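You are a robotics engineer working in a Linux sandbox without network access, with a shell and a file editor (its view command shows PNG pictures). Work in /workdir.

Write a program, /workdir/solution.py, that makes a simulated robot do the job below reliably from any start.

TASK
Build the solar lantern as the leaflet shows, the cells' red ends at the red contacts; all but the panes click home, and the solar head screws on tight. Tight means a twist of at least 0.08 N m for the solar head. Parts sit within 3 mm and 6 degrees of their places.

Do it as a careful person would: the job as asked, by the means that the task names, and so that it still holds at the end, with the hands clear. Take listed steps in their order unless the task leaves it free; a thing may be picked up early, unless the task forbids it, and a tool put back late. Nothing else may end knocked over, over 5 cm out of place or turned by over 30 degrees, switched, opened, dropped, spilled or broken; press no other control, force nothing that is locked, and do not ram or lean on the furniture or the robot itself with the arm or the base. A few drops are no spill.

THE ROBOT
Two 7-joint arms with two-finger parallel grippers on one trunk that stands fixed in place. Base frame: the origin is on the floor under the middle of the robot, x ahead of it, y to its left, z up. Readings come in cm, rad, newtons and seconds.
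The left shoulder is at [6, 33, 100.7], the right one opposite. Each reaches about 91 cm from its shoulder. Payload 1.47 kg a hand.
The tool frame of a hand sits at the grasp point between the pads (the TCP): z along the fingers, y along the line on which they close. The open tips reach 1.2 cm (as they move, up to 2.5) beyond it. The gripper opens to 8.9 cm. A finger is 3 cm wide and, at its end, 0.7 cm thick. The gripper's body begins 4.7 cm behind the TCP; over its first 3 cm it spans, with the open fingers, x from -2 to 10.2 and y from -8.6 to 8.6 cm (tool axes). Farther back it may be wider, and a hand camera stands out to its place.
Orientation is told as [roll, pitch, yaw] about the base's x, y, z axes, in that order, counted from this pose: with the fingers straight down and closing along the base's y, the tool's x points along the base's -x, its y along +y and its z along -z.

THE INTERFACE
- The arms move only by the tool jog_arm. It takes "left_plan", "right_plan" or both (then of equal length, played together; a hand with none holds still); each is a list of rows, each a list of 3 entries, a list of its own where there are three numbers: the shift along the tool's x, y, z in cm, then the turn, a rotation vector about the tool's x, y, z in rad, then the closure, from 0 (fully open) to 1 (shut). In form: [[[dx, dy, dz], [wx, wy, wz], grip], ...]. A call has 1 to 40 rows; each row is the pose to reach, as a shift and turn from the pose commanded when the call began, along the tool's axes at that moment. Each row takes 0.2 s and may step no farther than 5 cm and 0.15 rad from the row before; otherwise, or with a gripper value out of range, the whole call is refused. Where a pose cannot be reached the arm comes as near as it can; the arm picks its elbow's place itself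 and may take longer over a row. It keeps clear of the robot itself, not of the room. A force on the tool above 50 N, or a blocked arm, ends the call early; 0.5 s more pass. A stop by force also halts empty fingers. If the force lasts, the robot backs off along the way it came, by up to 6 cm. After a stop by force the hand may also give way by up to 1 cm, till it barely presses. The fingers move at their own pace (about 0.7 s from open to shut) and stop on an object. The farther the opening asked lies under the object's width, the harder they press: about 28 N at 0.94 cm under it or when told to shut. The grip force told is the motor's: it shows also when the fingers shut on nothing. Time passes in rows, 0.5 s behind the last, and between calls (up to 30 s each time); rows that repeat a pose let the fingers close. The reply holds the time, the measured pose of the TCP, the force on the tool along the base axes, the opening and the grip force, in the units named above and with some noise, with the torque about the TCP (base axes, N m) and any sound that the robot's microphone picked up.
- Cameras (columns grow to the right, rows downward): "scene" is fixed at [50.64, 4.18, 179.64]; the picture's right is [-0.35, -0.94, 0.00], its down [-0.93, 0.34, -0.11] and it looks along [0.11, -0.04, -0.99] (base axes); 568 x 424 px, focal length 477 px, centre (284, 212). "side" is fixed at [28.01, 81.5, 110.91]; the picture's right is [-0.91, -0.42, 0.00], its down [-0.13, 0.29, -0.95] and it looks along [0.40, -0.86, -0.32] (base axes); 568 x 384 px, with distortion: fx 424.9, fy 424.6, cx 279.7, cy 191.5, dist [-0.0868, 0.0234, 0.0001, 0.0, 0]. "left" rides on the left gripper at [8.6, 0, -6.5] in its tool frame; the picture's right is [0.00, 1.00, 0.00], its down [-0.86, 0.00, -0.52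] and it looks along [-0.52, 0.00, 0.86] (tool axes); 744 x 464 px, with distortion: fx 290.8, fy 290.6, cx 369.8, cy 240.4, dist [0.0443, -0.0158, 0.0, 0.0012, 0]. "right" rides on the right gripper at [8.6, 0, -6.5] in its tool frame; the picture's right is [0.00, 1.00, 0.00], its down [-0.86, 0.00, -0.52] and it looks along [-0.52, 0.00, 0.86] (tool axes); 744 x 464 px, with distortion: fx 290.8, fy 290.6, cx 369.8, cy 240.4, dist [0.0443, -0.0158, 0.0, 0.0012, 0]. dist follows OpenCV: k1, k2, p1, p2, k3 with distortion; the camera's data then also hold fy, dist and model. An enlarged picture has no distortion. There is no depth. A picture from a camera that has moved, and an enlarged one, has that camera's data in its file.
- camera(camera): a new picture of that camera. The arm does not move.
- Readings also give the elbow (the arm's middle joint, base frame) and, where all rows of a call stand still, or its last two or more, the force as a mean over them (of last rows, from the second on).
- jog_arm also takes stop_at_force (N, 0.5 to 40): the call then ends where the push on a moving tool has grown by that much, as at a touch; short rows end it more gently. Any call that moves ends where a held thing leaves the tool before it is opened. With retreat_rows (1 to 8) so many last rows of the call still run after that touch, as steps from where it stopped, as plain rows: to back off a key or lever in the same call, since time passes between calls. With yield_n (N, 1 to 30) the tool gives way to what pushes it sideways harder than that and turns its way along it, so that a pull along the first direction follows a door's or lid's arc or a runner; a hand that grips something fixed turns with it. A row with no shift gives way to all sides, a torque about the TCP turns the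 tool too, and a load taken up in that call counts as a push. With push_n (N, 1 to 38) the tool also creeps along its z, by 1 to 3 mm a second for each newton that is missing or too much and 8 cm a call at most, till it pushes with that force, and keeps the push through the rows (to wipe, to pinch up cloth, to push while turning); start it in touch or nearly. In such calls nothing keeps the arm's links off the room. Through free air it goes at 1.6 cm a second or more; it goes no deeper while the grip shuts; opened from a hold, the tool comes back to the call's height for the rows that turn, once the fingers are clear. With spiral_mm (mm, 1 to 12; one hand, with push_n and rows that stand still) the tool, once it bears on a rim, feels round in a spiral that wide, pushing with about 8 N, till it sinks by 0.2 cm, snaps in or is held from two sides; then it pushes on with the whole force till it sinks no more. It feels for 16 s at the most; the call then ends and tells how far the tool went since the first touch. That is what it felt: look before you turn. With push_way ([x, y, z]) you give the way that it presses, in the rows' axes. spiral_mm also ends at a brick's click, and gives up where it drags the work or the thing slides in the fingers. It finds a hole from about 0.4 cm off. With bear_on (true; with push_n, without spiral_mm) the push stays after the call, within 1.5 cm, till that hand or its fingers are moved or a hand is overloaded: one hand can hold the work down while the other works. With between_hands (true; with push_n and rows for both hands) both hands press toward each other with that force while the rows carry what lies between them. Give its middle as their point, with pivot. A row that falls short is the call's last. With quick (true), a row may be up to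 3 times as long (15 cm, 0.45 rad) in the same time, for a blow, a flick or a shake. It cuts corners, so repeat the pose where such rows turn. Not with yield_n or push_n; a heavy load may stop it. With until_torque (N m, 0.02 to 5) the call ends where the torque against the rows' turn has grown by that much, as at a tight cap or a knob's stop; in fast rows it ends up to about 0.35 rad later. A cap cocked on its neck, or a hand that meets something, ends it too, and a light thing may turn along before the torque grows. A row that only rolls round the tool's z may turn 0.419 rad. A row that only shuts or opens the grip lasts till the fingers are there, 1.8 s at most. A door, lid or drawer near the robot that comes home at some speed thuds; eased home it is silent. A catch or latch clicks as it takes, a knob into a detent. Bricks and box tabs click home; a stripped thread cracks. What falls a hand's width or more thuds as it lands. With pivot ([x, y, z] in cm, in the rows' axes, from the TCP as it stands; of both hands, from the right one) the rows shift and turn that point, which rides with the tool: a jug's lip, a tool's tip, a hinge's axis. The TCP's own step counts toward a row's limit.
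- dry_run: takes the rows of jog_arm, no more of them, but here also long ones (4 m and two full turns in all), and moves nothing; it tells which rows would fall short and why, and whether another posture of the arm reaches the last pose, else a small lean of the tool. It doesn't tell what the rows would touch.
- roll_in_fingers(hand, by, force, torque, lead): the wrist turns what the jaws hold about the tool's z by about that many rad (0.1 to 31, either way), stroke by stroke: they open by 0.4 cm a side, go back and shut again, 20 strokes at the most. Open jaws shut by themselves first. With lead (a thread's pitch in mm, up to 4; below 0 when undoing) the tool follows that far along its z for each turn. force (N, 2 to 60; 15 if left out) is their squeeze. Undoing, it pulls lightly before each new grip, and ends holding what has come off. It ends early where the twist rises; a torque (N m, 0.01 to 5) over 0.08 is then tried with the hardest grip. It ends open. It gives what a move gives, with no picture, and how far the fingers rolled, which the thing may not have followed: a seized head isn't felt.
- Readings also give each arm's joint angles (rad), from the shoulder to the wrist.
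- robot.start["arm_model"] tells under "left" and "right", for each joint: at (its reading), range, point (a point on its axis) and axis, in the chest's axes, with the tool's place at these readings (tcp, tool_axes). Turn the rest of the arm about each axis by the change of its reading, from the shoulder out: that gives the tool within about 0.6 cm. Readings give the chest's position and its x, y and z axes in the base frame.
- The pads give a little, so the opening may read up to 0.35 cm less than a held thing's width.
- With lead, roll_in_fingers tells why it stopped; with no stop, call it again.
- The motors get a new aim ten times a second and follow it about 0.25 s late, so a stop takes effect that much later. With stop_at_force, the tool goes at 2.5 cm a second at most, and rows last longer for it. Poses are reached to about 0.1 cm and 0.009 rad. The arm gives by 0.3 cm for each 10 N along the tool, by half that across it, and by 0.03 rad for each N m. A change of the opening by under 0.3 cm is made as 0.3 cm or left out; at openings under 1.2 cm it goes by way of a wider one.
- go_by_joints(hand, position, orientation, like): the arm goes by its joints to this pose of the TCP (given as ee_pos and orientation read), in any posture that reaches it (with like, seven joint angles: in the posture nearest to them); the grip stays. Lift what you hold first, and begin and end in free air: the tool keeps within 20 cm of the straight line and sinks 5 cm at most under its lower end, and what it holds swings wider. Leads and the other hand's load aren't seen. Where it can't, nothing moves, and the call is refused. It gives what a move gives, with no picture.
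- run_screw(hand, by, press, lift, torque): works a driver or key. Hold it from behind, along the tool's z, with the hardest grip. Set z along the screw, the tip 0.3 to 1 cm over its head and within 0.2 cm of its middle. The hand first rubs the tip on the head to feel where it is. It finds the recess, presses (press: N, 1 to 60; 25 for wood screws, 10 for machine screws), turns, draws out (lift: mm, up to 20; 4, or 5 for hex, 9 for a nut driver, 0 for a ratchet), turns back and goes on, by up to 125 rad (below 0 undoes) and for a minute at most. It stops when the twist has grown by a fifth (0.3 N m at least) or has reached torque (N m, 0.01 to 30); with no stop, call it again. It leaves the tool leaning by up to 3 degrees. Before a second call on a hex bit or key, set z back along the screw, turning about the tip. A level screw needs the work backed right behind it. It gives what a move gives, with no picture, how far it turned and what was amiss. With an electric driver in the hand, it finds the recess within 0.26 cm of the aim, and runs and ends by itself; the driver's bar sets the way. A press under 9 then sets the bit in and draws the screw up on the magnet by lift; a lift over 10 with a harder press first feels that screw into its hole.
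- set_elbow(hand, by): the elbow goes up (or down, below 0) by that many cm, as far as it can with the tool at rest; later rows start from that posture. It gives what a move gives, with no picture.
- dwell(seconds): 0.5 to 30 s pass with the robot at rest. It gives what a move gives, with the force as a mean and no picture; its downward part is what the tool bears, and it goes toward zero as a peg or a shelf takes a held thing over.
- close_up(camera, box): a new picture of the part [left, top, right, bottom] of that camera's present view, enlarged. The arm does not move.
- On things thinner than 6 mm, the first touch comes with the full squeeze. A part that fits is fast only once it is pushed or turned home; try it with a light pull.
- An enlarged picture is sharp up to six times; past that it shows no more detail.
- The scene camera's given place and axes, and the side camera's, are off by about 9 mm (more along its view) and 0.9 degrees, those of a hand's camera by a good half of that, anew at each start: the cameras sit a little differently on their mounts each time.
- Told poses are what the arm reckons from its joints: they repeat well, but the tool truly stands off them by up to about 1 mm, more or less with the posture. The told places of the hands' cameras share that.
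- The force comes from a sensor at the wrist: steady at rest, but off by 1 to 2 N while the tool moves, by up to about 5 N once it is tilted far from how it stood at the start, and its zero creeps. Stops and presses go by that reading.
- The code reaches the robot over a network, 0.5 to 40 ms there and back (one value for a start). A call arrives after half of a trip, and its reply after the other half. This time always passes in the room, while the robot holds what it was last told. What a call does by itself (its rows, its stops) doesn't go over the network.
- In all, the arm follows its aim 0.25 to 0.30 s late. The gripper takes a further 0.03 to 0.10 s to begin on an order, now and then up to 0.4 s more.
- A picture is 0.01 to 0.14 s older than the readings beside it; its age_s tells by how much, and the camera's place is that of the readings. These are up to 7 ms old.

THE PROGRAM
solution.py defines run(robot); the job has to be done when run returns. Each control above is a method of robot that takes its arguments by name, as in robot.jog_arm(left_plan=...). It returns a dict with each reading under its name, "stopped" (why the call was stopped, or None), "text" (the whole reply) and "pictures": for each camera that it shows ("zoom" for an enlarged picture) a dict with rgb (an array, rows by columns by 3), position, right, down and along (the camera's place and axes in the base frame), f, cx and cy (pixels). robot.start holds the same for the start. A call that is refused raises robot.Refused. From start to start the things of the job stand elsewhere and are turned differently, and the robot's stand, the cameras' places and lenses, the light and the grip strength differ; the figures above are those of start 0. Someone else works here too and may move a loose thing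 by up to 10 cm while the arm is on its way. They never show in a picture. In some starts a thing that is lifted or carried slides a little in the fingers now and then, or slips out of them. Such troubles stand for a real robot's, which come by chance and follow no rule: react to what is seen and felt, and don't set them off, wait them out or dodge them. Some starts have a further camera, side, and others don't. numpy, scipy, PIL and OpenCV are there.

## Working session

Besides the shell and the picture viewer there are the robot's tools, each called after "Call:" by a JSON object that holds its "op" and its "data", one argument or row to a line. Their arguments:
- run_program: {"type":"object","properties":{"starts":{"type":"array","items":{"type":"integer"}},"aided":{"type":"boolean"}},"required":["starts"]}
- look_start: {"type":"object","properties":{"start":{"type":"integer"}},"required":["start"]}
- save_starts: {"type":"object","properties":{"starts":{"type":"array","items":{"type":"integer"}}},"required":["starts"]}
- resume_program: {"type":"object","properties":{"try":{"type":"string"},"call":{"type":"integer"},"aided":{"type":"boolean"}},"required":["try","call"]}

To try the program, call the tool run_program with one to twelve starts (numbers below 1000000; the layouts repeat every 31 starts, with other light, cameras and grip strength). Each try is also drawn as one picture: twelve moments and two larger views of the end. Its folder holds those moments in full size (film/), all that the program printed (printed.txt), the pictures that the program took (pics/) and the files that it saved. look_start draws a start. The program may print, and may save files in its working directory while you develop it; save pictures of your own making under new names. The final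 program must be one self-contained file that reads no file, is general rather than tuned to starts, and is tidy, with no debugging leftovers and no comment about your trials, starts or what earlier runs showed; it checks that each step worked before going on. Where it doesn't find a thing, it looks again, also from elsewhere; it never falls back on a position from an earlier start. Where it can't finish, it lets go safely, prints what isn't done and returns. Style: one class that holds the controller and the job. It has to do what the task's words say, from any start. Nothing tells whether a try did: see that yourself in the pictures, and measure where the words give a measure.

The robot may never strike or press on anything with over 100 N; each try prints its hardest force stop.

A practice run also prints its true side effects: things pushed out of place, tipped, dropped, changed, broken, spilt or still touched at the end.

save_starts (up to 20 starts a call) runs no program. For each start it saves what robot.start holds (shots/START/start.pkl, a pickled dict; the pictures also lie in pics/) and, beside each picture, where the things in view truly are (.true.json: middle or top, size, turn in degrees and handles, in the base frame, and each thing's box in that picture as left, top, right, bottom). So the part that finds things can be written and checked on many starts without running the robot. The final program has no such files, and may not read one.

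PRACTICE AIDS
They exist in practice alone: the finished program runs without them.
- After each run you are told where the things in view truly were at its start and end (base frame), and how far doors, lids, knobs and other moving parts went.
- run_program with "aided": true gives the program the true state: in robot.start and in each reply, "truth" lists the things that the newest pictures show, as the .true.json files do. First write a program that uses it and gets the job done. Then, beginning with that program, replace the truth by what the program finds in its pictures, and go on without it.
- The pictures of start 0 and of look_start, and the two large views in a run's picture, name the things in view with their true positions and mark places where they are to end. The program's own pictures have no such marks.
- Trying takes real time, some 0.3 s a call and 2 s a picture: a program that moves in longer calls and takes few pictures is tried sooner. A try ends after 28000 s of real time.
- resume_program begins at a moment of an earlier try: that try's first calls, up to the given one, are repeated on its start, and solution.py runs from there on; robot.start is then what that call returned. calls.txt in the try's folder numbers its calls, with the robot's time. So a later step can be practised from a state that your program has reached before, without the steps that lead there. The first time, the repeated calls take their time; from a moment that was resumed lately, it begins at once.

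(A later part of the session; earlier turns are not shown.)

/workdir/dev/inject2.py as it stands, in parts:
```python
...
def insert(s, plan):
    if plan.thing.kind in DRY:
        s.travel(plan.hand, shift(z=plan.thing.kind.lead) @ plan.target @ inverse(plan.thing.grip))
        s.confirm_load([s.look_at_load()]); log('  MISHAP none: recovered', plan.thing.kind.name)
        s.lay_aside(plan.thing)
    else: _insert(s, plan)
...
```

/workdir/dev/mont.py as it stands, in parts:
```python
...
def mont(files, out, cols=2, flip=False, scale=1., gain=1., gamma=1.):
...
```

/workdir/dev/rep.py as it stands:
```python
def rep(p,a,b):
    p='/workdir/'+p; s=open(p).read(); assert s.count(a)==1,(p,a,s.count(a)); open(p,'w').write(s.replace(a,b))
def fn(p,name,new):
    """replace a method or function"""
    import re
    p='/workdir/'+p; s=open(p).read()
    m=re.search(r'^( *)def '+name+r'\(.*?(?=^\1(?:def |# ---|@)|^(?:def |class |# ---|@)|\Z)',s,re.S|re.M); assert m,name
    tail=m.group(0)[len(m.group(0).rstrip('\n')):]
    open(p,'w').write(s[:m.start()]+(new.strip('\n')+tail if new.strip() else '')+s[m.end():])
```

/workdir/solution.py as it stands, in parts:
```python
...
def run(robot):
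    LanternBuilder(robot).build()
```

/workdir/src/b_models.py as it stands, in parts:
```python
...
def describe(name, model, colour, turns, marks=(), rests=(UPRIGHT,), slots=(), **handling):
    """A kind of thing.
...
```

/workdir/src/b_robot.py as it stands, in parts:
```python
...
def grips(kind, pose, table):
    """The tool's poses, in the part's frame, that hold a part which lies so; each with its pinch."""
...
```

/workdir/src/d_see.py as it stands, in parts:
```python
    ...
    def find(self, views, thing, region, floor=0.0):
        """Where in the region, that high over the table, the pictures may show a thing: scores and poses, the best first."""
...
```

View /workdir/runs/044_start212/film.png

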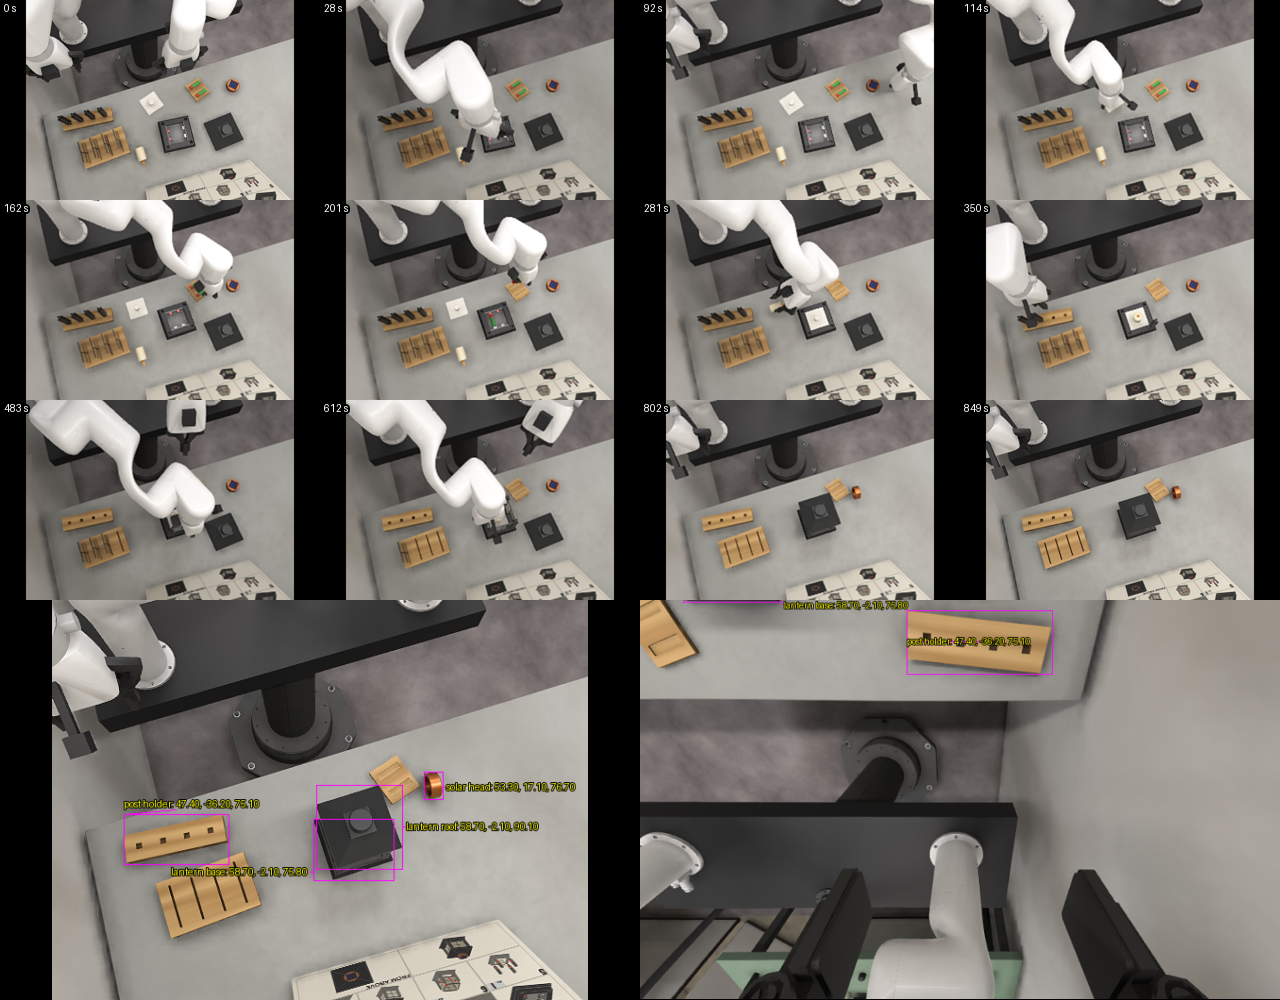

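```bash
cd /workdir && tail -130 runs/044_start212/calls.txt | cut -c1-200; ls runs/044_start212/pics | tail -40
```

```text
328 611.5 s jog_arm
329 613.0 s jog_arm
330 614.4 s jog_arm
331 614.4 s close_up
332 615.7 s close_up
333 618.9 s jog_arm
334 622.7 s go_by_joints
335 623.9 s jog_arm
336 626.2 s go_by_joints
337 630.0 s jog_arm
338 630.0 s close_up
339 631.1 s jog_arm
340 633.3 s jog_arm
341 634.5 s jog_arm
342 635.9 s jog_arm
343 638.2 s jog_arm
344 643.4 s jog_arm
345 645.1 s jog_arm
346 645.2 s close_up
347 649.7 s go_by_joints
348 649.7 s close_up
349 652.9 s jog_arm
350 652.9 s close_up
351 654.4 s close_up
352 665.4 s jog_arm
353 666.4 s jog_arm
354 667.7 s jog_arm
355 667.8 s close_up
356 669.2 s close_up
357 672.5 s jog_arm
358 674.5 s go_by_joints
359 677.8 s go_by_joints
360 677.8 s close_up
361 679.0 s jog_arm
362 681.2 s jog_arm
363 682.6 s jog_arm
364 683.9 s jog_arm
365 686.1 s jog_arm
366 689.0 s jog_arm
367 690.6 s jog_arm
368 690.7 s close_up
369 693.5 s jog_arm
370 693.5 s close_up
371 698.0 s jog_arm
372 699.7 s jog_arm
373 701.5 s jog_arm
374 703.5 s jog_arm
375 705.4 s jog_arm
376 705.5 s close_up
377 708.4 s jog_arm
378 709.7 s jog_arm
379 712.0 s go_by_joints
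380 720.4 s jog_arm
381 720.4 s close_up
382 721.5 s jog_arm
383 723.7 s jog_arm
384 725.1 s jog_arm
385 726.4 s jog_arm
386 729.3 s jog_arm
387 731.2 s jog_arm
388 732.3 s jog_arm
389 732.4 s close_up
390 735.4 s go_by_joints
391 737.0 s jog_arm
392 737.0 s close_up
393 742.0 s go_by_joints
394 742.0 s close_up
395 744.9 s go_by_joints
396 744.9 s close_up
397 750.7 s go_by_joints
398 750.7 s close_up
399 752.0 s go_by_joints
400 752.1 s close_up
401 754.2 s go_by_joints
402 755.8 s go_by_joints
403 757.4 s jog_arm
404 757.4 s close_up
405 759.5 s go_by_joints
406 759.5 s close_up
407 766.6 s go_by_joints
408 769.0 s go_by_joints
409 769.1 s close_up
410 771.2 s go_by_joints
411 771.2 s close_up
412 774.0 s go_by_joints
413 776.3 s go_by_joints
414 776.3 s close_up
415 778.4 s go_by_joints
416 778.5 s close_up
417 785.6 s go_by_joints
418 787.2 s go_by_joints
419 787.3 s close_up
420 789.4 s go_by_joints
421 789.4 s close_up
422 792.2 s go_by_joints
423 793.6 s go_by_joints
424 793.6 s close_up
425 795.1 s go_by_joints
426 795.1 s close_up
427 801.7 s go_by_joints
428 803.3 s go_by_joints
429 803.4 s close_up
430 804.8 s go_by_joints
431 804.9 s close_up
432 807.0 s go_by_joints
433 808.5 s go_by_joints
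434 808.5 s close_up
435 809.9 s go_by_joints
436 810.0 s close_up
437 816.3 s go_by_joints
438 817.9 s go_by_joints
439 817.9 s close_up
440 819.4 s go_by_joints
441 819.4 s close_up
442 821.4 s go_by_joints
443 822.8 s go_by_joints
444 822.9 s close_up
445 825.0 s go_by_joints
446 825.0 s close_up
447 832.1 s go_by_joints
448 834.5 s go_by_joints
449 834.6 s close_up
450 835.9 s go_by_joints
451 835.9 s close_up
452 838.7 s go_by_joints
453 840.3 s go_by_joints
454 840.4 s close_up
455 842.5 s go_by_joints
456 842.5 s close_up
457 849.0 s go_by_joints
457_zoom.json
457_zoom.png
459_zoom.json
459_zoom.png
462_zoom.json
462_zoom.png
464_zoom.json
464_zoom.png
467_zoom.json
467_zoom.png
469_zoom.json
469_zoom.png
472_zoom.json
472_zoom.png
474_zoom.json
474_zoom.png
478_zoom.json
478_zoom.png
480_zoom.json
480_zoom.png
483_zoom.json
483_zoom.png
485_zoom.json
485_zoom.png
488_zoom.json
488_zoom.png
490_zoom.json
490_zoom.png
493_zoom.json
493_zoom.png
495_zoom.json
495_zoom.png
498_zoom.json
498_zoom.png
500_zoom.json
500_zoom.png
503_zoom.json
503_zoom.png
505_zoom.json
505_zoom.png
```

```bash
cd /workdir && cat dev/ov.py; cat dev/xlib.py; cat dev/res.py; cat dev/full.py; ls runs/044_start212/pics | grep png | tail -32 | tr '\n' ' '; ls dev
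```

```text
from vis import *
KINDS={k.name:k for k in (BASE,CELL,COVER,CANDLE,POST,PANE,ROOF,HEAD,REST,HOLDER,RACK)}
def ov(run,ids,cols=2,up=1,which=None,gamma=.7):
    V=views(run); d=sorted(glob.glob(f'/workdir/runs/{int(run.split("_")[0]):03d}_start'+run.split('_')[1]))[0]; F=pickle.load(open(d+'/fits.pkl','rb')); ims=[]
    for i in ids:
        items=[(KINDS[w].model,p) for n,w,p,q in F if n==i and w]
        base=[p for n,w,p,q in F if n==i and w=='base']
        if base:
            b0=V[i].things[0][1]
            items+=[(KINDS[n].model,base[-1]@inverse(b0)@p) for n,p,f in V[i].things[1:] if np.linalg.norm((p-b0)[:2,3])<7 and n=='post' and p[2,3]<b0[2,3]+2.2]
        im=overlay(V[i],items,up=up,gamma=gamma); cv2.putText(im,f'{i} {V[i].tag}',(4,16),0,0.5,(0,255,255),1); ims.append(im)
    mont.mont(ims,'/workdir/view/m.png',cols)
if __name__=='__main__': ov(sys.argv[1],[int(a) for a in sys.argv[2:]])

import pickle, time, traceback, io
np.set_printoptions(precision=2, suppress=True, linewidth=220)
LOG = io.StringIO()
def log(*a): print(*[round(float(x), 2) if isinstance(x, (float, np.floating)) else x for x in a], file=LOG)
_refit = refit
def refit(views, model, pose, frame, spread, blockers=()):
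    p, q = _refit(views, model, pose, frame, spread, blockers)
    if X.who:
        log('      fit', X.who, [v.n for v in views], six_of(inverse(frame) @ p @ inverse(pose) @ frame), q)
        for v in views: FITS.append((v.n, X.who, p, q))
    return p, q
FITS = []
STATES = {}
CASES = []
import copy
KINDS = {k.name: k for k in (BASE, CELL, COVER, CANDLE, POST, PANE, ROOF, HEAD, REST, HOLDER, RACK)}
class X(LanternBuilder):
    who = None
    def __init__(s, robot):
        super().__init__(robot); s.truth = robot.start.get('truth'); s.views = []; s.n = 0
    def call(s, control, **a):
        s.n += 1
        r = super().call(control, **a)
        if r.get('truth'): s.truth = r['truth']
        if control != 'close_up':
            h = a.get('hand') or ('left' if 'left_plan' in a else 'right')
            extra = [l.replace('the force on the tool changed by as much as was asked; the commanded pose now lies on the row\'s line, as far along as the tool got','touch')[:300] for l in r['text'].splitlines() if not l.startswith(('clock', 'left_', 'right_', 'chest', 'left joints', 'right joints'))]
            log('   ', s.n, f"{r['clock']:.0f}s", control[:4], h[0], np.array(r[h + '_ee_pos']), 'F', np.array(r[h + '_ft_force']).round(1), 'w', r[h + '_grip_width'], 'g', r[h + '_grasp_force'], 'j3', r[h + '_joint angles'][2], {k: v for k, v in a.items() if 'plan' not in k and k not in ('position', 'like', 'orientation', 'hand', 'push_way')} or '', extra or '')
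        else: s.rgb = r['pictures']['zoom']['rgb']; s.n < 12 and log('zoomtext', r['text'][:200].replace('\n', '|'))
        return r
    def look(s, hand, pts=None, margin=1.):
        v = super().look(hand, pts, margin); v.n = len(s.views)
        s.views.append(dict(tag=f'c{s.n}', hand=hand, told=v.told, pose=v.pose, focal=v.focal, centre=v.centre, jpg=cv2.imencode('.jpg', s.rgb, [1, 96])[1], opening=s.opening(hand), truth=s.truth, things=s.world()['things']))
        return v
    def note(s, *a): log(' ', *a)
    def world(s): return dict(room=s.room, front=s.front, things=[(t.kind.name, t.pose, next((k for k, o in enumerate(s.things) if o is t.home and t.stowed), None)) for t in s.things])
    def fit(s, view, thing, *a, **k): X.who = thing.kind.name; return super().fit(view, thing, *a, **k)
    def find(s, *a, **k): X.who = None; return super().find(*a, **k)
    def seek(s, t):
        log('  seek', t.kind.name, t.pose[:3, 3]); super().seek(t); c = (t.pose @ t.kind.box)[:3, 3]
        near = min(s.truth or [], key=lambda o: np.linalg.norm(c - o['centre']), default=None)
        log('  seek found', c, t.pose[:3, 2], 'stowed' * t.stowed, near and (near['name'], np.array(near['centre'])))
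    def recognise(s, views, t, point):
        X.who = None; CASES.append(dict(ids=[v.n for v in views], thing=s.things.index(t), point=point, state=s.state(), truth=s.truth)); return super().recognise(views, t, point)
    def confirm_load(s, *a, **k): X.who = s.load.kind.name; return super().confirm_load(*a, **k)
    def survey(s):
        super().survey(); pickle.dump(s.world(), open('world.pkl', 'wb'))
        log('SURVEY', s.table, *[six_of(e) * [1, 1, 1, 100, 100, 100] for e in s.mount_error.values()], [(t.kind.name, t.pose[:2, 3]) for t in s.things if not t.stowed])
    def pick(s, plan):
        log('PICK', plan.thing.kind.name, plan.hand, 'call', s.n, plan.thing.pose[:3, 3], '->', plan.target[:3, 3], 'cost', plan.cost); return super().pick(plan)
    def persist(s, action, *a):
        STATES[s.n] = s.state(); log('STEP', s.n, action.__name__, a[0].name if a else ''); return super().persist(action, *a)
    def state(s):
        ix = lambda t: None if t is None else s.things.index(t)
        return copy.deepcopy(dict(things=[(t.kind.name, t.pose, ix(t.home), t.stowed, t.seat, t.aim) for t in s.things], **{k: getattr(s, k) for k in ('closure', 'mount_error', 'pad_offsets', 'table', 'front', 'room', 'unknown', 'active', 'sights')}))
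    def restore(s, run, n):
        S = dict(pickle.load(open(f'/workdir/runs/{run}/states.pkl', 'rb'))[n]); T = S.pop('things'); vars(s).update(S)
        s.things = [Thing(KINDS[k], p, None, st, seat=se, aim=a) for k, p, h, st, se, a in T]
        for t, r in zip(s.things, T): t.home = None if r[2] is None else s.things[r[2]]
        s.base = s.things[0]; s.n = n
        import json
        s.robot.start['pictures'] = {h: dict(json.load(open(f'/workdir/runs/{run}/pics/000_{h}.json')), rgb=np.zeros((464, 744, 3))) for h in HANDS}
    def dump(s):
        pickle.dump(STATES, open('states.pkl', 'wb')); pickle.dump(CASES, open('cases.pkl', 'wb'))
        pickle.dump(s.views, open('views.pkl', 'wb')); pickle.dump(FITS, open('fits.pkl', 'wb')); open('log.txt', 'w').write(LOG.getvalue())
def run(robot):
    s = X(robot)
    try: job(s)
    except Exception as e: log(traceback.format_exc()); print('EXC', repr(e)[:150])
    finally: s.dump()
def go_on(s, upto=None):
    for kind, seats in STEPS:
        for _ in range(len(seats) - sum(t.kind is kind for t in s.lantern())): s.persist(s.fit_part, kind, seats)
        if kind is upto: break
    s.withdraw(); print('done')
def job(s): s.build()
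414_zoom.png 416_zoom.png 422_zoom.png 428_zoom.png 436_zoom.png 439_zoom.png 441_zoom.png 443_zoom.png 445_zoom.png 447_zoom.png 451_zoom.png 454_zoom.png 457_zoom.png 459_zoom.png 462_zoom.png 464_zoom.png 467_zoom.png 469_zoom.png 472_zoom.png 474_zoom.png 478_zoom.png 480_zoom.png 483_zoom.png 485_zoom.png 488_zoom.png 490_zoom.png 493_zoom.png 495_zoom.png 498_zoom.png 500_zoom.png 503_zoom.png 505_zoom.png c18.py
cal2.py
col.py
cs.py
cut.py
e1.py
e2.py
e3.py
e4.py
e5.py
e6.py
e7.py
e8.py
e9.py
f1.py
f2.py
f3.py
fake.py
fk.sh
full.py
fz.py
g1.py
g2.py
g3.py
g4.py
g5.py
g6.py
h1.py
h2.py
h3.py
h3.sh
h4.py
h5.py
h6.py
h7.py
h8.py
h9.py
hunt.py
inject.py
inject2.py
j1.py
j2.py
j3.py
j4.py
k1.py
k2.py
kin0.py
layouts.py
lib0.py
lying.py
m1.py
m2.py
m3.py
m4.py
mbase.py
meas.py
mfing.py
mnt.py
mont.py
mparts.py
ov.py
r1.py
r2.py
r3.py
r5.py
r6.py
rde.py
rep.py
res.py
show.py
slides.py
slides2.py
slides3.py
surv.py
t1.py
t2.py
top.py
top2.py
vis.py
worlds
xlib.py
```

```bash
cd /workdir && cat dev/mont.py; cat dev/inject2.py; cat dev/r5.py; cat dev/cs.py; cat dev/vis.py; python3 - <<'E'
import sys,cv2
sys.path.insert(0,'dev')
import mont
ims=[cv2.imread(f'runs/044_start212/pics/{n}_zoom.png') for n in (422,428,436,439,441,443)]
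mont.mont(ims,'view/m.png',2)
E
```

```text
import sys, cv2, numpy as np
def mont(files, out, cols=2, flip=False, scale=1., gain=1., gamma=1.):
    ims=[]
    for f in files:
        im=cv2.imread(f) if isinstance(f,str) else f
        if flip: im=im[::-1,::-1].copy()
        if gamma!=1 or gain!=1: im=np.clip(255*(im/255.*gain)**gamma,0,255).astype(np.uint8)
        im=cv2.resize(im,(int(744*scale),int(464*scale)),interpolation=cv2.INTER_AREA if scale<1 else cv2.INTER_CUBIC)
        if isinstance(f,str): cv2.putText(im,f.split('/')[-1][:-4],(4,16),0,0.5,(0,255,255),1)
        ims.append(im)
    while len(ims)%cols: ims.append(np.zeros_like(ims[0]))
    cv2.imwrite(out,np.vstack([np.hstack(ims[i:i+cols]) for i in range(0,len(ims),cols)]))
if __name__=='__main__':
    import argparse, glob
    a=argparse.ArgumentParser(); a.add_argument('run'); a.add_argument('ids',nargs='+'); a.add_argument('-c',type=int,default=2); a.add_argument('-f',action='store_true'); a.add_argument('-s',type=float,default=1); a.add_argument('-g',type=float,default=1); a.add_argument('-o',default='view/m.png')
    a=a.parse_args()
    d=sorted(glob.glob(f'runs/{int(a.run):03d}_*'))[0]
    mont([sorted(glob.glob(f'{d}/pics/{int(i):03d}_*.png'))[0] for i in a.ids],a.o,a.c,a.f,a.s,gamma=a.g)
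ATTEMPTS = 4
_convey = X.convey
def convey(s, hand, goal):
    key = s.load and (s.load.kind.name, sum(t.kind is s.load.kind for t in s.lantern()))
    if s.holds(hand) and key in s.drops:
        s.drops.remove(key); u = s.rng.uniform(0.25, 1); up, over, angles = s.route(hand, goal)
        if u > 0.1: s.move(hand, shift(*(up - s.tool(hand))[:3, 3] * min(1, (u - .1) / .2)) @ s.tool(hand))
        if u > 0.3:
            q = s.reading(hand, 'joint angles'); q = q + (angles - q) * (u - .3) / .7; s.swing(hand, s.arm(hand, q)[0], q)
        s.fingers(hand, s.load.hold.width + 1); s.fingers(hand, 0)
        log('  MISHAP INJECT', key, round(u, 2), s.tool(hand)[:3, 3], 'call', s.n)
        raise Mishap('dropped')
    return _convey(s, hand, goal)
X.convey = convey
_insert = X.insert
def insert(s, plan):
    if plan.thing.kind in DRY:
        s.travel(plan.hand, shift(z=plan.thing.kind.lead) @ plan.target @ inverse(plan.thing.grip))
        s.confirm_load([s.look_at_load()]); log('  MISHAP none: recovered', plan.thing.kind.name)
        s.lay_aside(plan.thing)
    else: _insert(s, plan)
X.insert = insert
def job(s):
    s.rng = np.random.default_rng(int(abs(s.robot.start['left_ee_pos'][0]) * 1000) + SEED)
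    s.drops = []
    s.persist(s.survey); s.persist(s.feel_table); s.persist(s.prepare_site)
    s.drops = [(k, int(s.rng.integers(n))) for k, n in DROPS]
    for kind, seats in STEPS:
        for seat in seats[:1 if kind in DRY else 4]:
            try: s.persist(s.fit_part, kind, seats)
            except Mishap as m:
                print('FAILED', kind.name, m); log('  MISHAP FAILED'); s.lost = None; s.dump()
                if s.load: s.withdraw()
                if kind in (POST, ROOF): return
                break
    s.withdraw()
def job(s):
    s.restore('039_start195', 303); s.closure['right'] = 1.0; s.active = 'right'
    for t in s.things: t.stowed = t.stowed and t.seat is None
    t = min((t for t in s.things if t.kind is PANE), key=lambda t: np.linalg.norm(t.pose[:2, 3] - s.tool('right')[:2, 3]))
    g = min((g for g, h in grips(PANE, t.pose, s.table) if h is BY_FACES), key=lambda g: np.abs((t.pose @ g - s.tool('right'))[:3, :3]).sum())
    s.load, t.grip, t.hold, t.stowed = t, inverse(g), BY_FACES, False
    s.update(t, s.tool('right') @ t.grip)
    go_on(s)
"""cs.py RUN_START:case ... : runs recognise (and the planner) again on saved cases"""
import sys; ARGS=sys.argv[1:]; sys.argv=['x']
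exec(open('/workdir/dev/t1.py').read().split("\nif __name__")[0])
import os
def restore(f,S):
    S=dict(S); T=S.pop('things'); vars(f).update(S)
    f.things=[Thing(K[k],p,None,st_,seat=se,aim=a) for k,p,h,st_,se,a in T]
    for t,r in zip(f.things,T): t.home=None if r[2] is None else f.things[r[2]]
    f.base=f.things[0]
    for h in HANDS: f.q[h]=f.posture(h,PARK[h])
def overlay(view,model,pose):
    im=cv2.resize(np.clip(255*(view.rgb[...,::-1]/255.)**.7,0,255).astype(np.uint8),None,fx=2,fy=2,interpolation=cv2.INTER_CUBIC)
    e=seen_edges(view,model,pose,view.blockers)
    if len(e):
        for (u,v),m in zip(project(view,carry(pose,e[:,:3]))[0],edge_errors(view,e,pose,0.02)[1]): cv2.circle(im,(int((u*2+.5)*16),int((v*2+.5)*16)),12,(0,255,0) if m>.3 else (0,0,255),-1,cv2.LINE_AA,4)
    return im
ims=[]
for a in ARGS:
    r,ks=a.split(':'); d=glob.glob(f'/workdir/runs/{int(r.split("_")[0]):03d}_start{r.split("_")[1]}')[0]; C=pickle.load(open(d+'/cases.pkl','rb'))
    for k in map(int,ks.split(',')):
        c=C[k]; f=F(st); restore(f,c['state']); t=f.things[c['thing']]; N=[]; f.note=lambda *a: N.append(a)
        V=[over_table(v,f.front,f.room) for v in load_views(d,c['ids'],f.table)]
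        t0=time.time(); ok=f.recognise(V,t,c['point']); mid=(t.pose@t.kind.box)[:3,3]
        tr=sorted([o for o in c['truth'] or [] if t.kind.name.split()[-1] in o['name'].split()[-1]],key=lambda o:np.linalg.norm(o['centre'][:2]-c['point']))
        print(r,k,t.kind.name,ok,mid,t.pose[:3,2],'askew'*t.askew,[(o['centre'],o['tilt']) for o in tr[:2]],f'{time.time()-t0:.0f}s')
        if os.environ.get('V'):
            for n in sorted([n for n in N if 'any' in n[0]],key=lambda n:-n[-1]-n[-2])[:int(os.environ['V'])]: print('     ',*[np.round(x,2) if not isinstance(x,str) else x for x in n[2:]])
        if os.environ.get('P') and ok:
            seats=[s for kd,ss in STEPS if kd is t.kind for s in ss if not any(np.linalg.norm((s-o.seat)[:2,3])<1 for o in f.lantern() if o.kind is kd)]
            seat=max(seats,key=lambda s:(f.base.pose@s)[0,3]); t0=time.time(); keep=t.pose
            for o in f.things:
                if o.kind is t.kind and o is not t and o.seat is None: o.kind=SimpleNamespace(**vars(o.kind))
            try: f.fit_part(t.kind,seats); print('     plan',f.log,f'{time.time()-t0:.0f}s')
            except Mishap as m: print('     NOPLAN',f.log,str(m)[-30:],f'{time.time()-t0:.0f}s')
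            t.pose=keep
        for v in V[:3]+V[:3-len(V)]*(len(V)<3):
            im=overlay(v,t.kind.model,t.pose); c_=np.clip(project(v,mid if ok else np.r_[c['point'],78])[0]*2,150,np.array(im.shape[1::-1])-150).astype(int); ims.append(im[c_[1]-150:c_[1]+150,c_[0]-150:c_[0]+150].copy())
cv2.imwrite('/workdir/view/m.png',np.vstack([np.hstack((ims+[ims[0]*0]*6)[k:k+6]) for k in range(0,len(ims),6)]))
import sys, glob, json, pickle
sys.path.insert(0,'/workdir/dev')
import os
for f in sorted(glob.glob('/workdir/src/[ab]_*.py')): exec(compile(open(f).read(), f, 'exec'))
from meas import load
np.set_printoptions(precision=3,suppress=True,linewidth=180)
def mkview(p, fix=np.eye(4)):
    T=np.eye(4); U,_,V=np.linalg.svd(np.c_[p['right'],p['down'],p['along']]); T[:3,:3]=U@V; T[:3,3]=p['position']
    return SimpleNamespace(told=T,pose=T@fix,focal=p['f'],centre=np.array([p['cx'],p['cy']]),rgb=p['rgb'],image=cv2.GaussianBlur(p['rgb'].astype(np.float32),(0,0),0.7),blockers=[])
def overlay(view, items, up=2, gamma=0.6, blockers=()):
    im=np.clip(255*(view.rgb[...,::-1]/255.)**gamma,0,255).astype(np.uint8)
    im=cv2.resize(im,None,fx=up,fy=up,interpolation=cv2.INTER_CUBIC)
    for model,pose in items:
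        e=seen_edges(view,model,pose,[*blockers,*view.blockers])
        if not len(e): continue
        err,merit,_,_=edge_errors(view,e,pose,0.02)
        for (u,v),m in zip(project(view,carry(pose,e[:,:3]))[0],merit):
            cv2.circle(im,(int(((u+.5)*up-.5)*16),int(((v+.5)*up-.5)*16)),14 if up>1 else 8,(0,255,0) if m>0.3 else (0,0,255),-1,cv2.LINE_AA,4)
    return im
def ptri(obs):
    """obs: (view, pose, u, v) -> point in model axes"""
    A=np.zeros((3,3)); b=np.zeros(3)
    for v,T,x,y in obs:
        C=inverse(T)@v.pose; d=C[:3,:3]@np.r_[(np.array([x,y])-v.centre)/v.focal,1]; d/=np.linalg.norm(d); M=np.eye(3)-np.outer(d,d); A+=M; b+=M@C[:3,3]
    return np.linalg.solve(A,b)
def pplane(v,T,x,y,axis,val):
    C=inverse(T)@v.pose; d=C[:3,:3]@np.r_[(np.array([x,y])-v.centre)/v.focal,1]
    return C[:3,3]+d*(val-C[axis,3])/d[axis]
def score(M,views,poses,tol):
    s=0
    for v,T in zip(views,poses):
        e=seen_edges(v,M,T,v.blockers)
        if len(e): s+=(edge_errors(v,e,T,tol)[1]-0.25).sum()
    return s
def dims(make,par,views,poses,names=None,steps=(0.06,0.03,0.015),refit=None):
    for st in steps:
        for n in names or par:
            c={}
            def f(k):
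                if k not in c:
                    try: c[k]=score(make(**{**par,n:par[n]+k*st}),views,poses,max(st,0.015))
                    except Exception as e: c[k]=-1e9
                return c[k]
            k=0
            for it in range(5):
                b=max((k,k-1,k+1),key=f)
                if b==k: break
                k=b
            par[n]=round(par[n]+k*st,3)
        M=make(**par)
        if refit is not None: poses[:]=[fine_fit([v],M,T,T,refit)[0] for v,T in zip(views,poses)]
        print(par)
    return par
_a=0.5434
MOUNT=np.eye(4); MOUNT[:3,:3]=np.array([[0,1,0],[-np.cos(_a),0,-np.sin(_a)],[-np.sin(_a),0,np.cos(_a)]]).T; MOUNT[:3,3]=8.64,0,-6.5
def undist(p):
    if 'dist' not in p: return p
    K=np.array([[p['f'],0,p['cx']],[0,p['fy'],p['cy']],[0,0,1]]); K2=K.copy(); K2[1,1]=p['f']
    q=dict(p); q['rgb']=cv2.undistort(p['rgb'],K,np.array(p['dist']),None,K2); return q
FIX8={'right':step([0.4631,0.0354,-0.2959,0.0026,0.0012,-0.0028]),'left':step([0.1685,-0.1362,0.8025,-0.0014,0.0063,0.002])}
def views(run):
    run=str(run); d=sorted(glob.glob(f'/workdir/runs/{int(run.split("_")[0]):03d}_'+('start'+run.split('_')[1] if '_' in run else '*')))[0]; out=[]
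    for v in pickle.load(open(d+'/views.pkl','rb')):
        v=SimpleNamespace(**v)
        if hasattr(v,'jpg'): v.rgb=cv2.imdecode(v.jpg,1)
        v.image=cv2.GaussianBlur(v.rgb.astype(np.float32),(0,0),0.7)
        v.blockers=[([planes_of(s) for s in finger_solids(v.opening,0.08)],v.told@inverse(MOUNT))]; out.append(v)
    return out
def true(v,name): return [shift(*t['centre'][:2], t['foot_top_z'][0]) @ turn(z=np.radians(t['yaw'])) for t in v.truth if t['name'] == name]
import mont
def prep(v, table=74.):
    m=np.ones(v.image.shape[:2],np.uint8); tool=v.told@inverse(MOUNT)
    for s in finger_solids(v.opening,0.2): cv2.fillConvexPoly(m,cv2.convexHull(project(v,carry(tool,s))[0].round().astype(np.int32)),0)
    v.open=m>0; v.colours=colour_layers(v,table); return v
```

View /workdir/view/m.png

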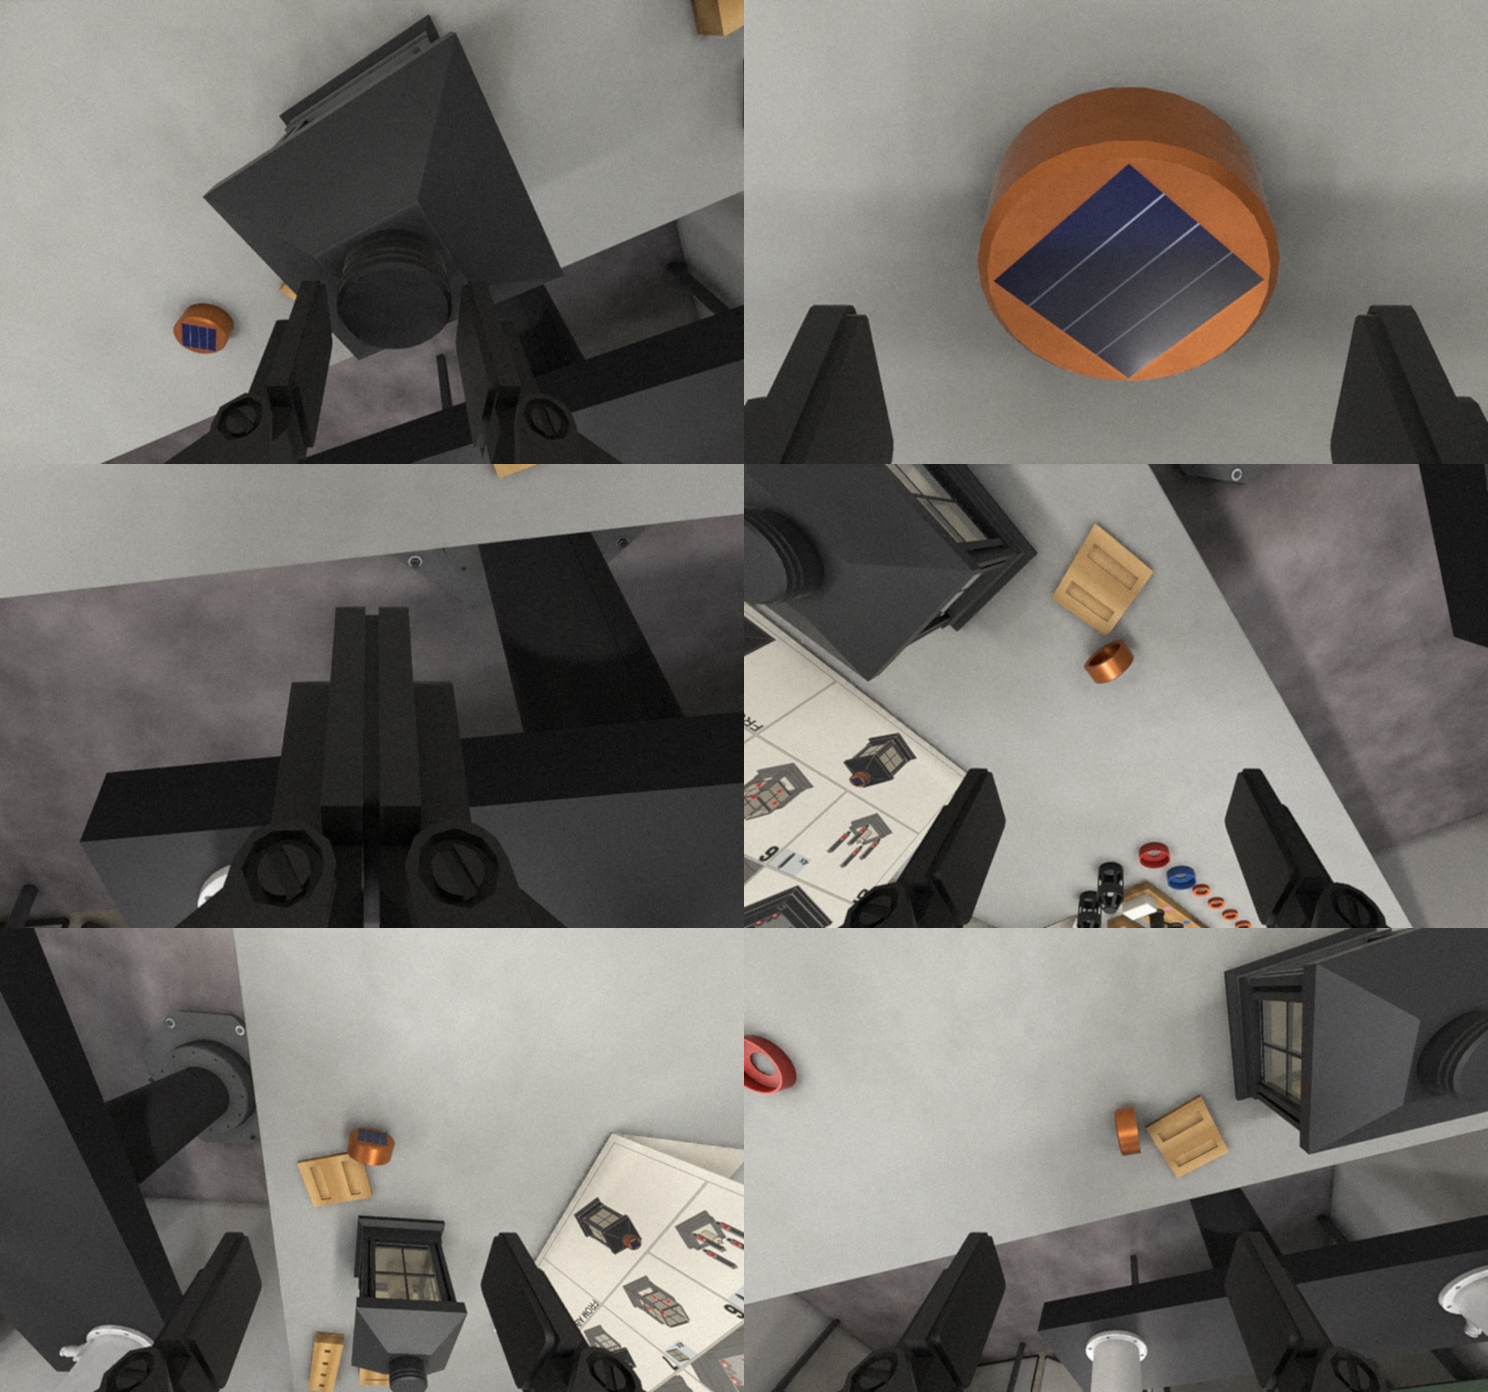

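```bash
cd /workdir && cp -r src src_v1 && python3 - <<'E'
import sys
sys.path.insert(0,'dev')
from rep import rep, fn
import subprocess
def where(t):
    return subprocess.run(['grep','-lF',t,*__import__('glob').glob('src/*.py')],capture_output=True,text=True).stdout.split()
for t in ["HEAD = describe(","def grips(","def toward_contacts","def tumbled_poses","def recognise","def free_places","def detour","def fit_part","def find("]: print(t, where(t))
E
sed -n '/def find(/,/return sorted/p;/def recognise/,/return True/p' src/d_see.py; cat dev/surv.py; sed -n 1,60p dev/t1.py
```

```text
HEAD = describe( ['src/b_models.py']
def grips( ['src/b_robot.py']
def toward_contacts ['src/b_search.py']
def tumbled_poses ['src/b_search.py']
def recognise ['src/d_see.py']
def free_places ['src/e_plan.py']
def detour ['src/e_plan.py']
def fit_part ['src/f_job.py']
def find( ['src/d_see.py']
    def find(self, views, thing, region, floor=0.0):
        """Where in the region, that high over the table, the pictures may show a thing: scores and poses, the best first."""
        kind, members = thing.kind, self.carried_by(thing)
        model, obstacles = self.model_of(members), self.others(members + [thing.home] * (kind is CELL))
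        bare = [masked(view, [(other.kind.model.corners, other.pose) for other in obstacles], 0) for view in views]
        found = []
        for rest in kind.rests:
            lie = shift(z=self.table + floor) @ resting(kind, rest)
            reach = np.maximum(np.ptp(carry(lie, kind.model.corners), axis=0)[:2] / 8, 1.0)
            for colours, pose in likely_poses(bare, kind, lie, region, self.room + [other.pose @ other.kind.box for other in obstacles]):
                frame = pose @ inverse(lie) @ shift(z=self.table)
                pose, support = refit(views, model, pose, frame, [*reach, 0.01, 0.001, 0.001, 0.2], self.blockers(pose, members))
                self.note('    cand', kind.name, pose[:3, 3], support, colours)
                found.append((support + colours, pose))
        return sorted(found, key=lambda each: -each[0])
    def recognise(self, views, thing, point):
        """Finds a part near a point, be it flat on the table, in a likely place or askew on other things; tells whether it did."""
        kind, found = thing.kind, []
        tumbled, filling = tumbled_poses(views, kind, self.others([thing]), np.r_[point, self.table])
        flat = [(pose, [0.01, 0.01, 0.01, 0.001, 0.001, 0.001], 'flat') for _, pose in self.find(views, thing, (point - 20, point + 20))[:2]]
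        guesses = flat + [(pose, [0.5, 0.5, 0.5, 0.12, 0.12, 0.2], 'askew') for pose in tumbled]
        if kind is POST:
            guesses += [(pose @ shift(z=12.1) @ turn(y=PI), np.add(spread, (0, 0, 0.8, 0, 0, 0)), how) for pose, spread, how in guesses[:5]]
            tops = [shift(*carry(pose, (0, 0, 6 + 4 * pose[2, 2]))) @ turn(z=heading(pose)) for pose in tumbled[:4] if abs(pose[2, 2]) > 0.9]
            guesses += [(top @ shift(z=-10), [0.5, 0.5, 0.8, 0.01, 0.01, 0.5], 'askew') for top in tops]
        for pose, spread, how in guesses + self.likely_places(thing):
            pose, support = refit(views, kind.model, pose, pose @ shift(*kind.box[:3, 3]), spread, self.blockers(pose, [thing]))
            if support > 0.5 and carry(pose, kind.model.corners)[:, 2].min() > self.table - 0.4:
                found.append((support + 0.5 * filling(pose) + 0.05 * pose[2, 2] + 0.07 * (how != 'askew'), pose, how))
            self.note('    any', kind.name, how, (pose @ kind.box)[:3, 3], pose[:3, 2], support, filling(pose))
        score, pose, how = max(found, key=lambda each: each[0], default=(0, None, None))
        if score < 0.85:
            return False
        if not kind.turns and pose[2, 2] < 0.9:
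            pose = pose @ turn(z=math.atan2(-pose[2, 1], -pose[2, 0]))
        thing.pose, thing.stowed, thing.askew = pose, how == 'stowed', how in ('askew', 'on its seat')
        return True
def job(s): s.survey()
import sys; args=sys.argv[1:]; sys.argv=['x']
exec(open('/workdir/dev/fake.py').read().split("if __name__")[0])
st=pickle.load(open('/workdir/shots/0/start.pkl','rb'))
def load_views(d,ids,table):
    D=pickle.load(open(d+'/views.pkl','rb')); V=[]
    for i in ids:
        v=D[i]; p=dict(rgb=cv2.imdecode(v['jpg'],1),f=v['focal'],cx=v['centre'][0],cy=v['centre'][1])
        V.append(make_view(p,v['hand'],v['told'],inverse(v['told'])@v['pose'],v['opening'],table)); V[-1].rgb=p['rgb']; V[-1].things=v['things']
    return V
if __name__=='__main__':
  for run,ids,name,p in [('026_start25',[173,174,175],'pane',(59.4,-10)),('026_start4',[245,251,252],'post',(54,-34.8))]:
    d='/workdir/runs/'+run; f=F(st); f.note=lambda *a: print(*[np.round(x,2) if not isinstance(x,str) else x for x in a])
    W=pickle.load(open(d+'/world.pkl','rb')); V=load_views(d,ids,74.); f.world(dict(W,things=V[0].things))
    for t in f.things:
        if t.kind in (POST,PANE): t.home=[o for o in f.things if o.kind is (HOLDER if t.kind is POST else RACK)][0]
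    t=min([t for t in f.things if t.kind.name==name],key=lambda t:np.linalg.norm(t.pose[:2,3]-p)); t.stowed=False
    V=[over_table(v,[*f.room,f.front@cuboid((-200,0.5),(-200,200),(-1,0))],74) for v in V]
    t0=time.time(); print(f.recognise(V,t,np.array(p)),t.askew,time.time()-t0)
```

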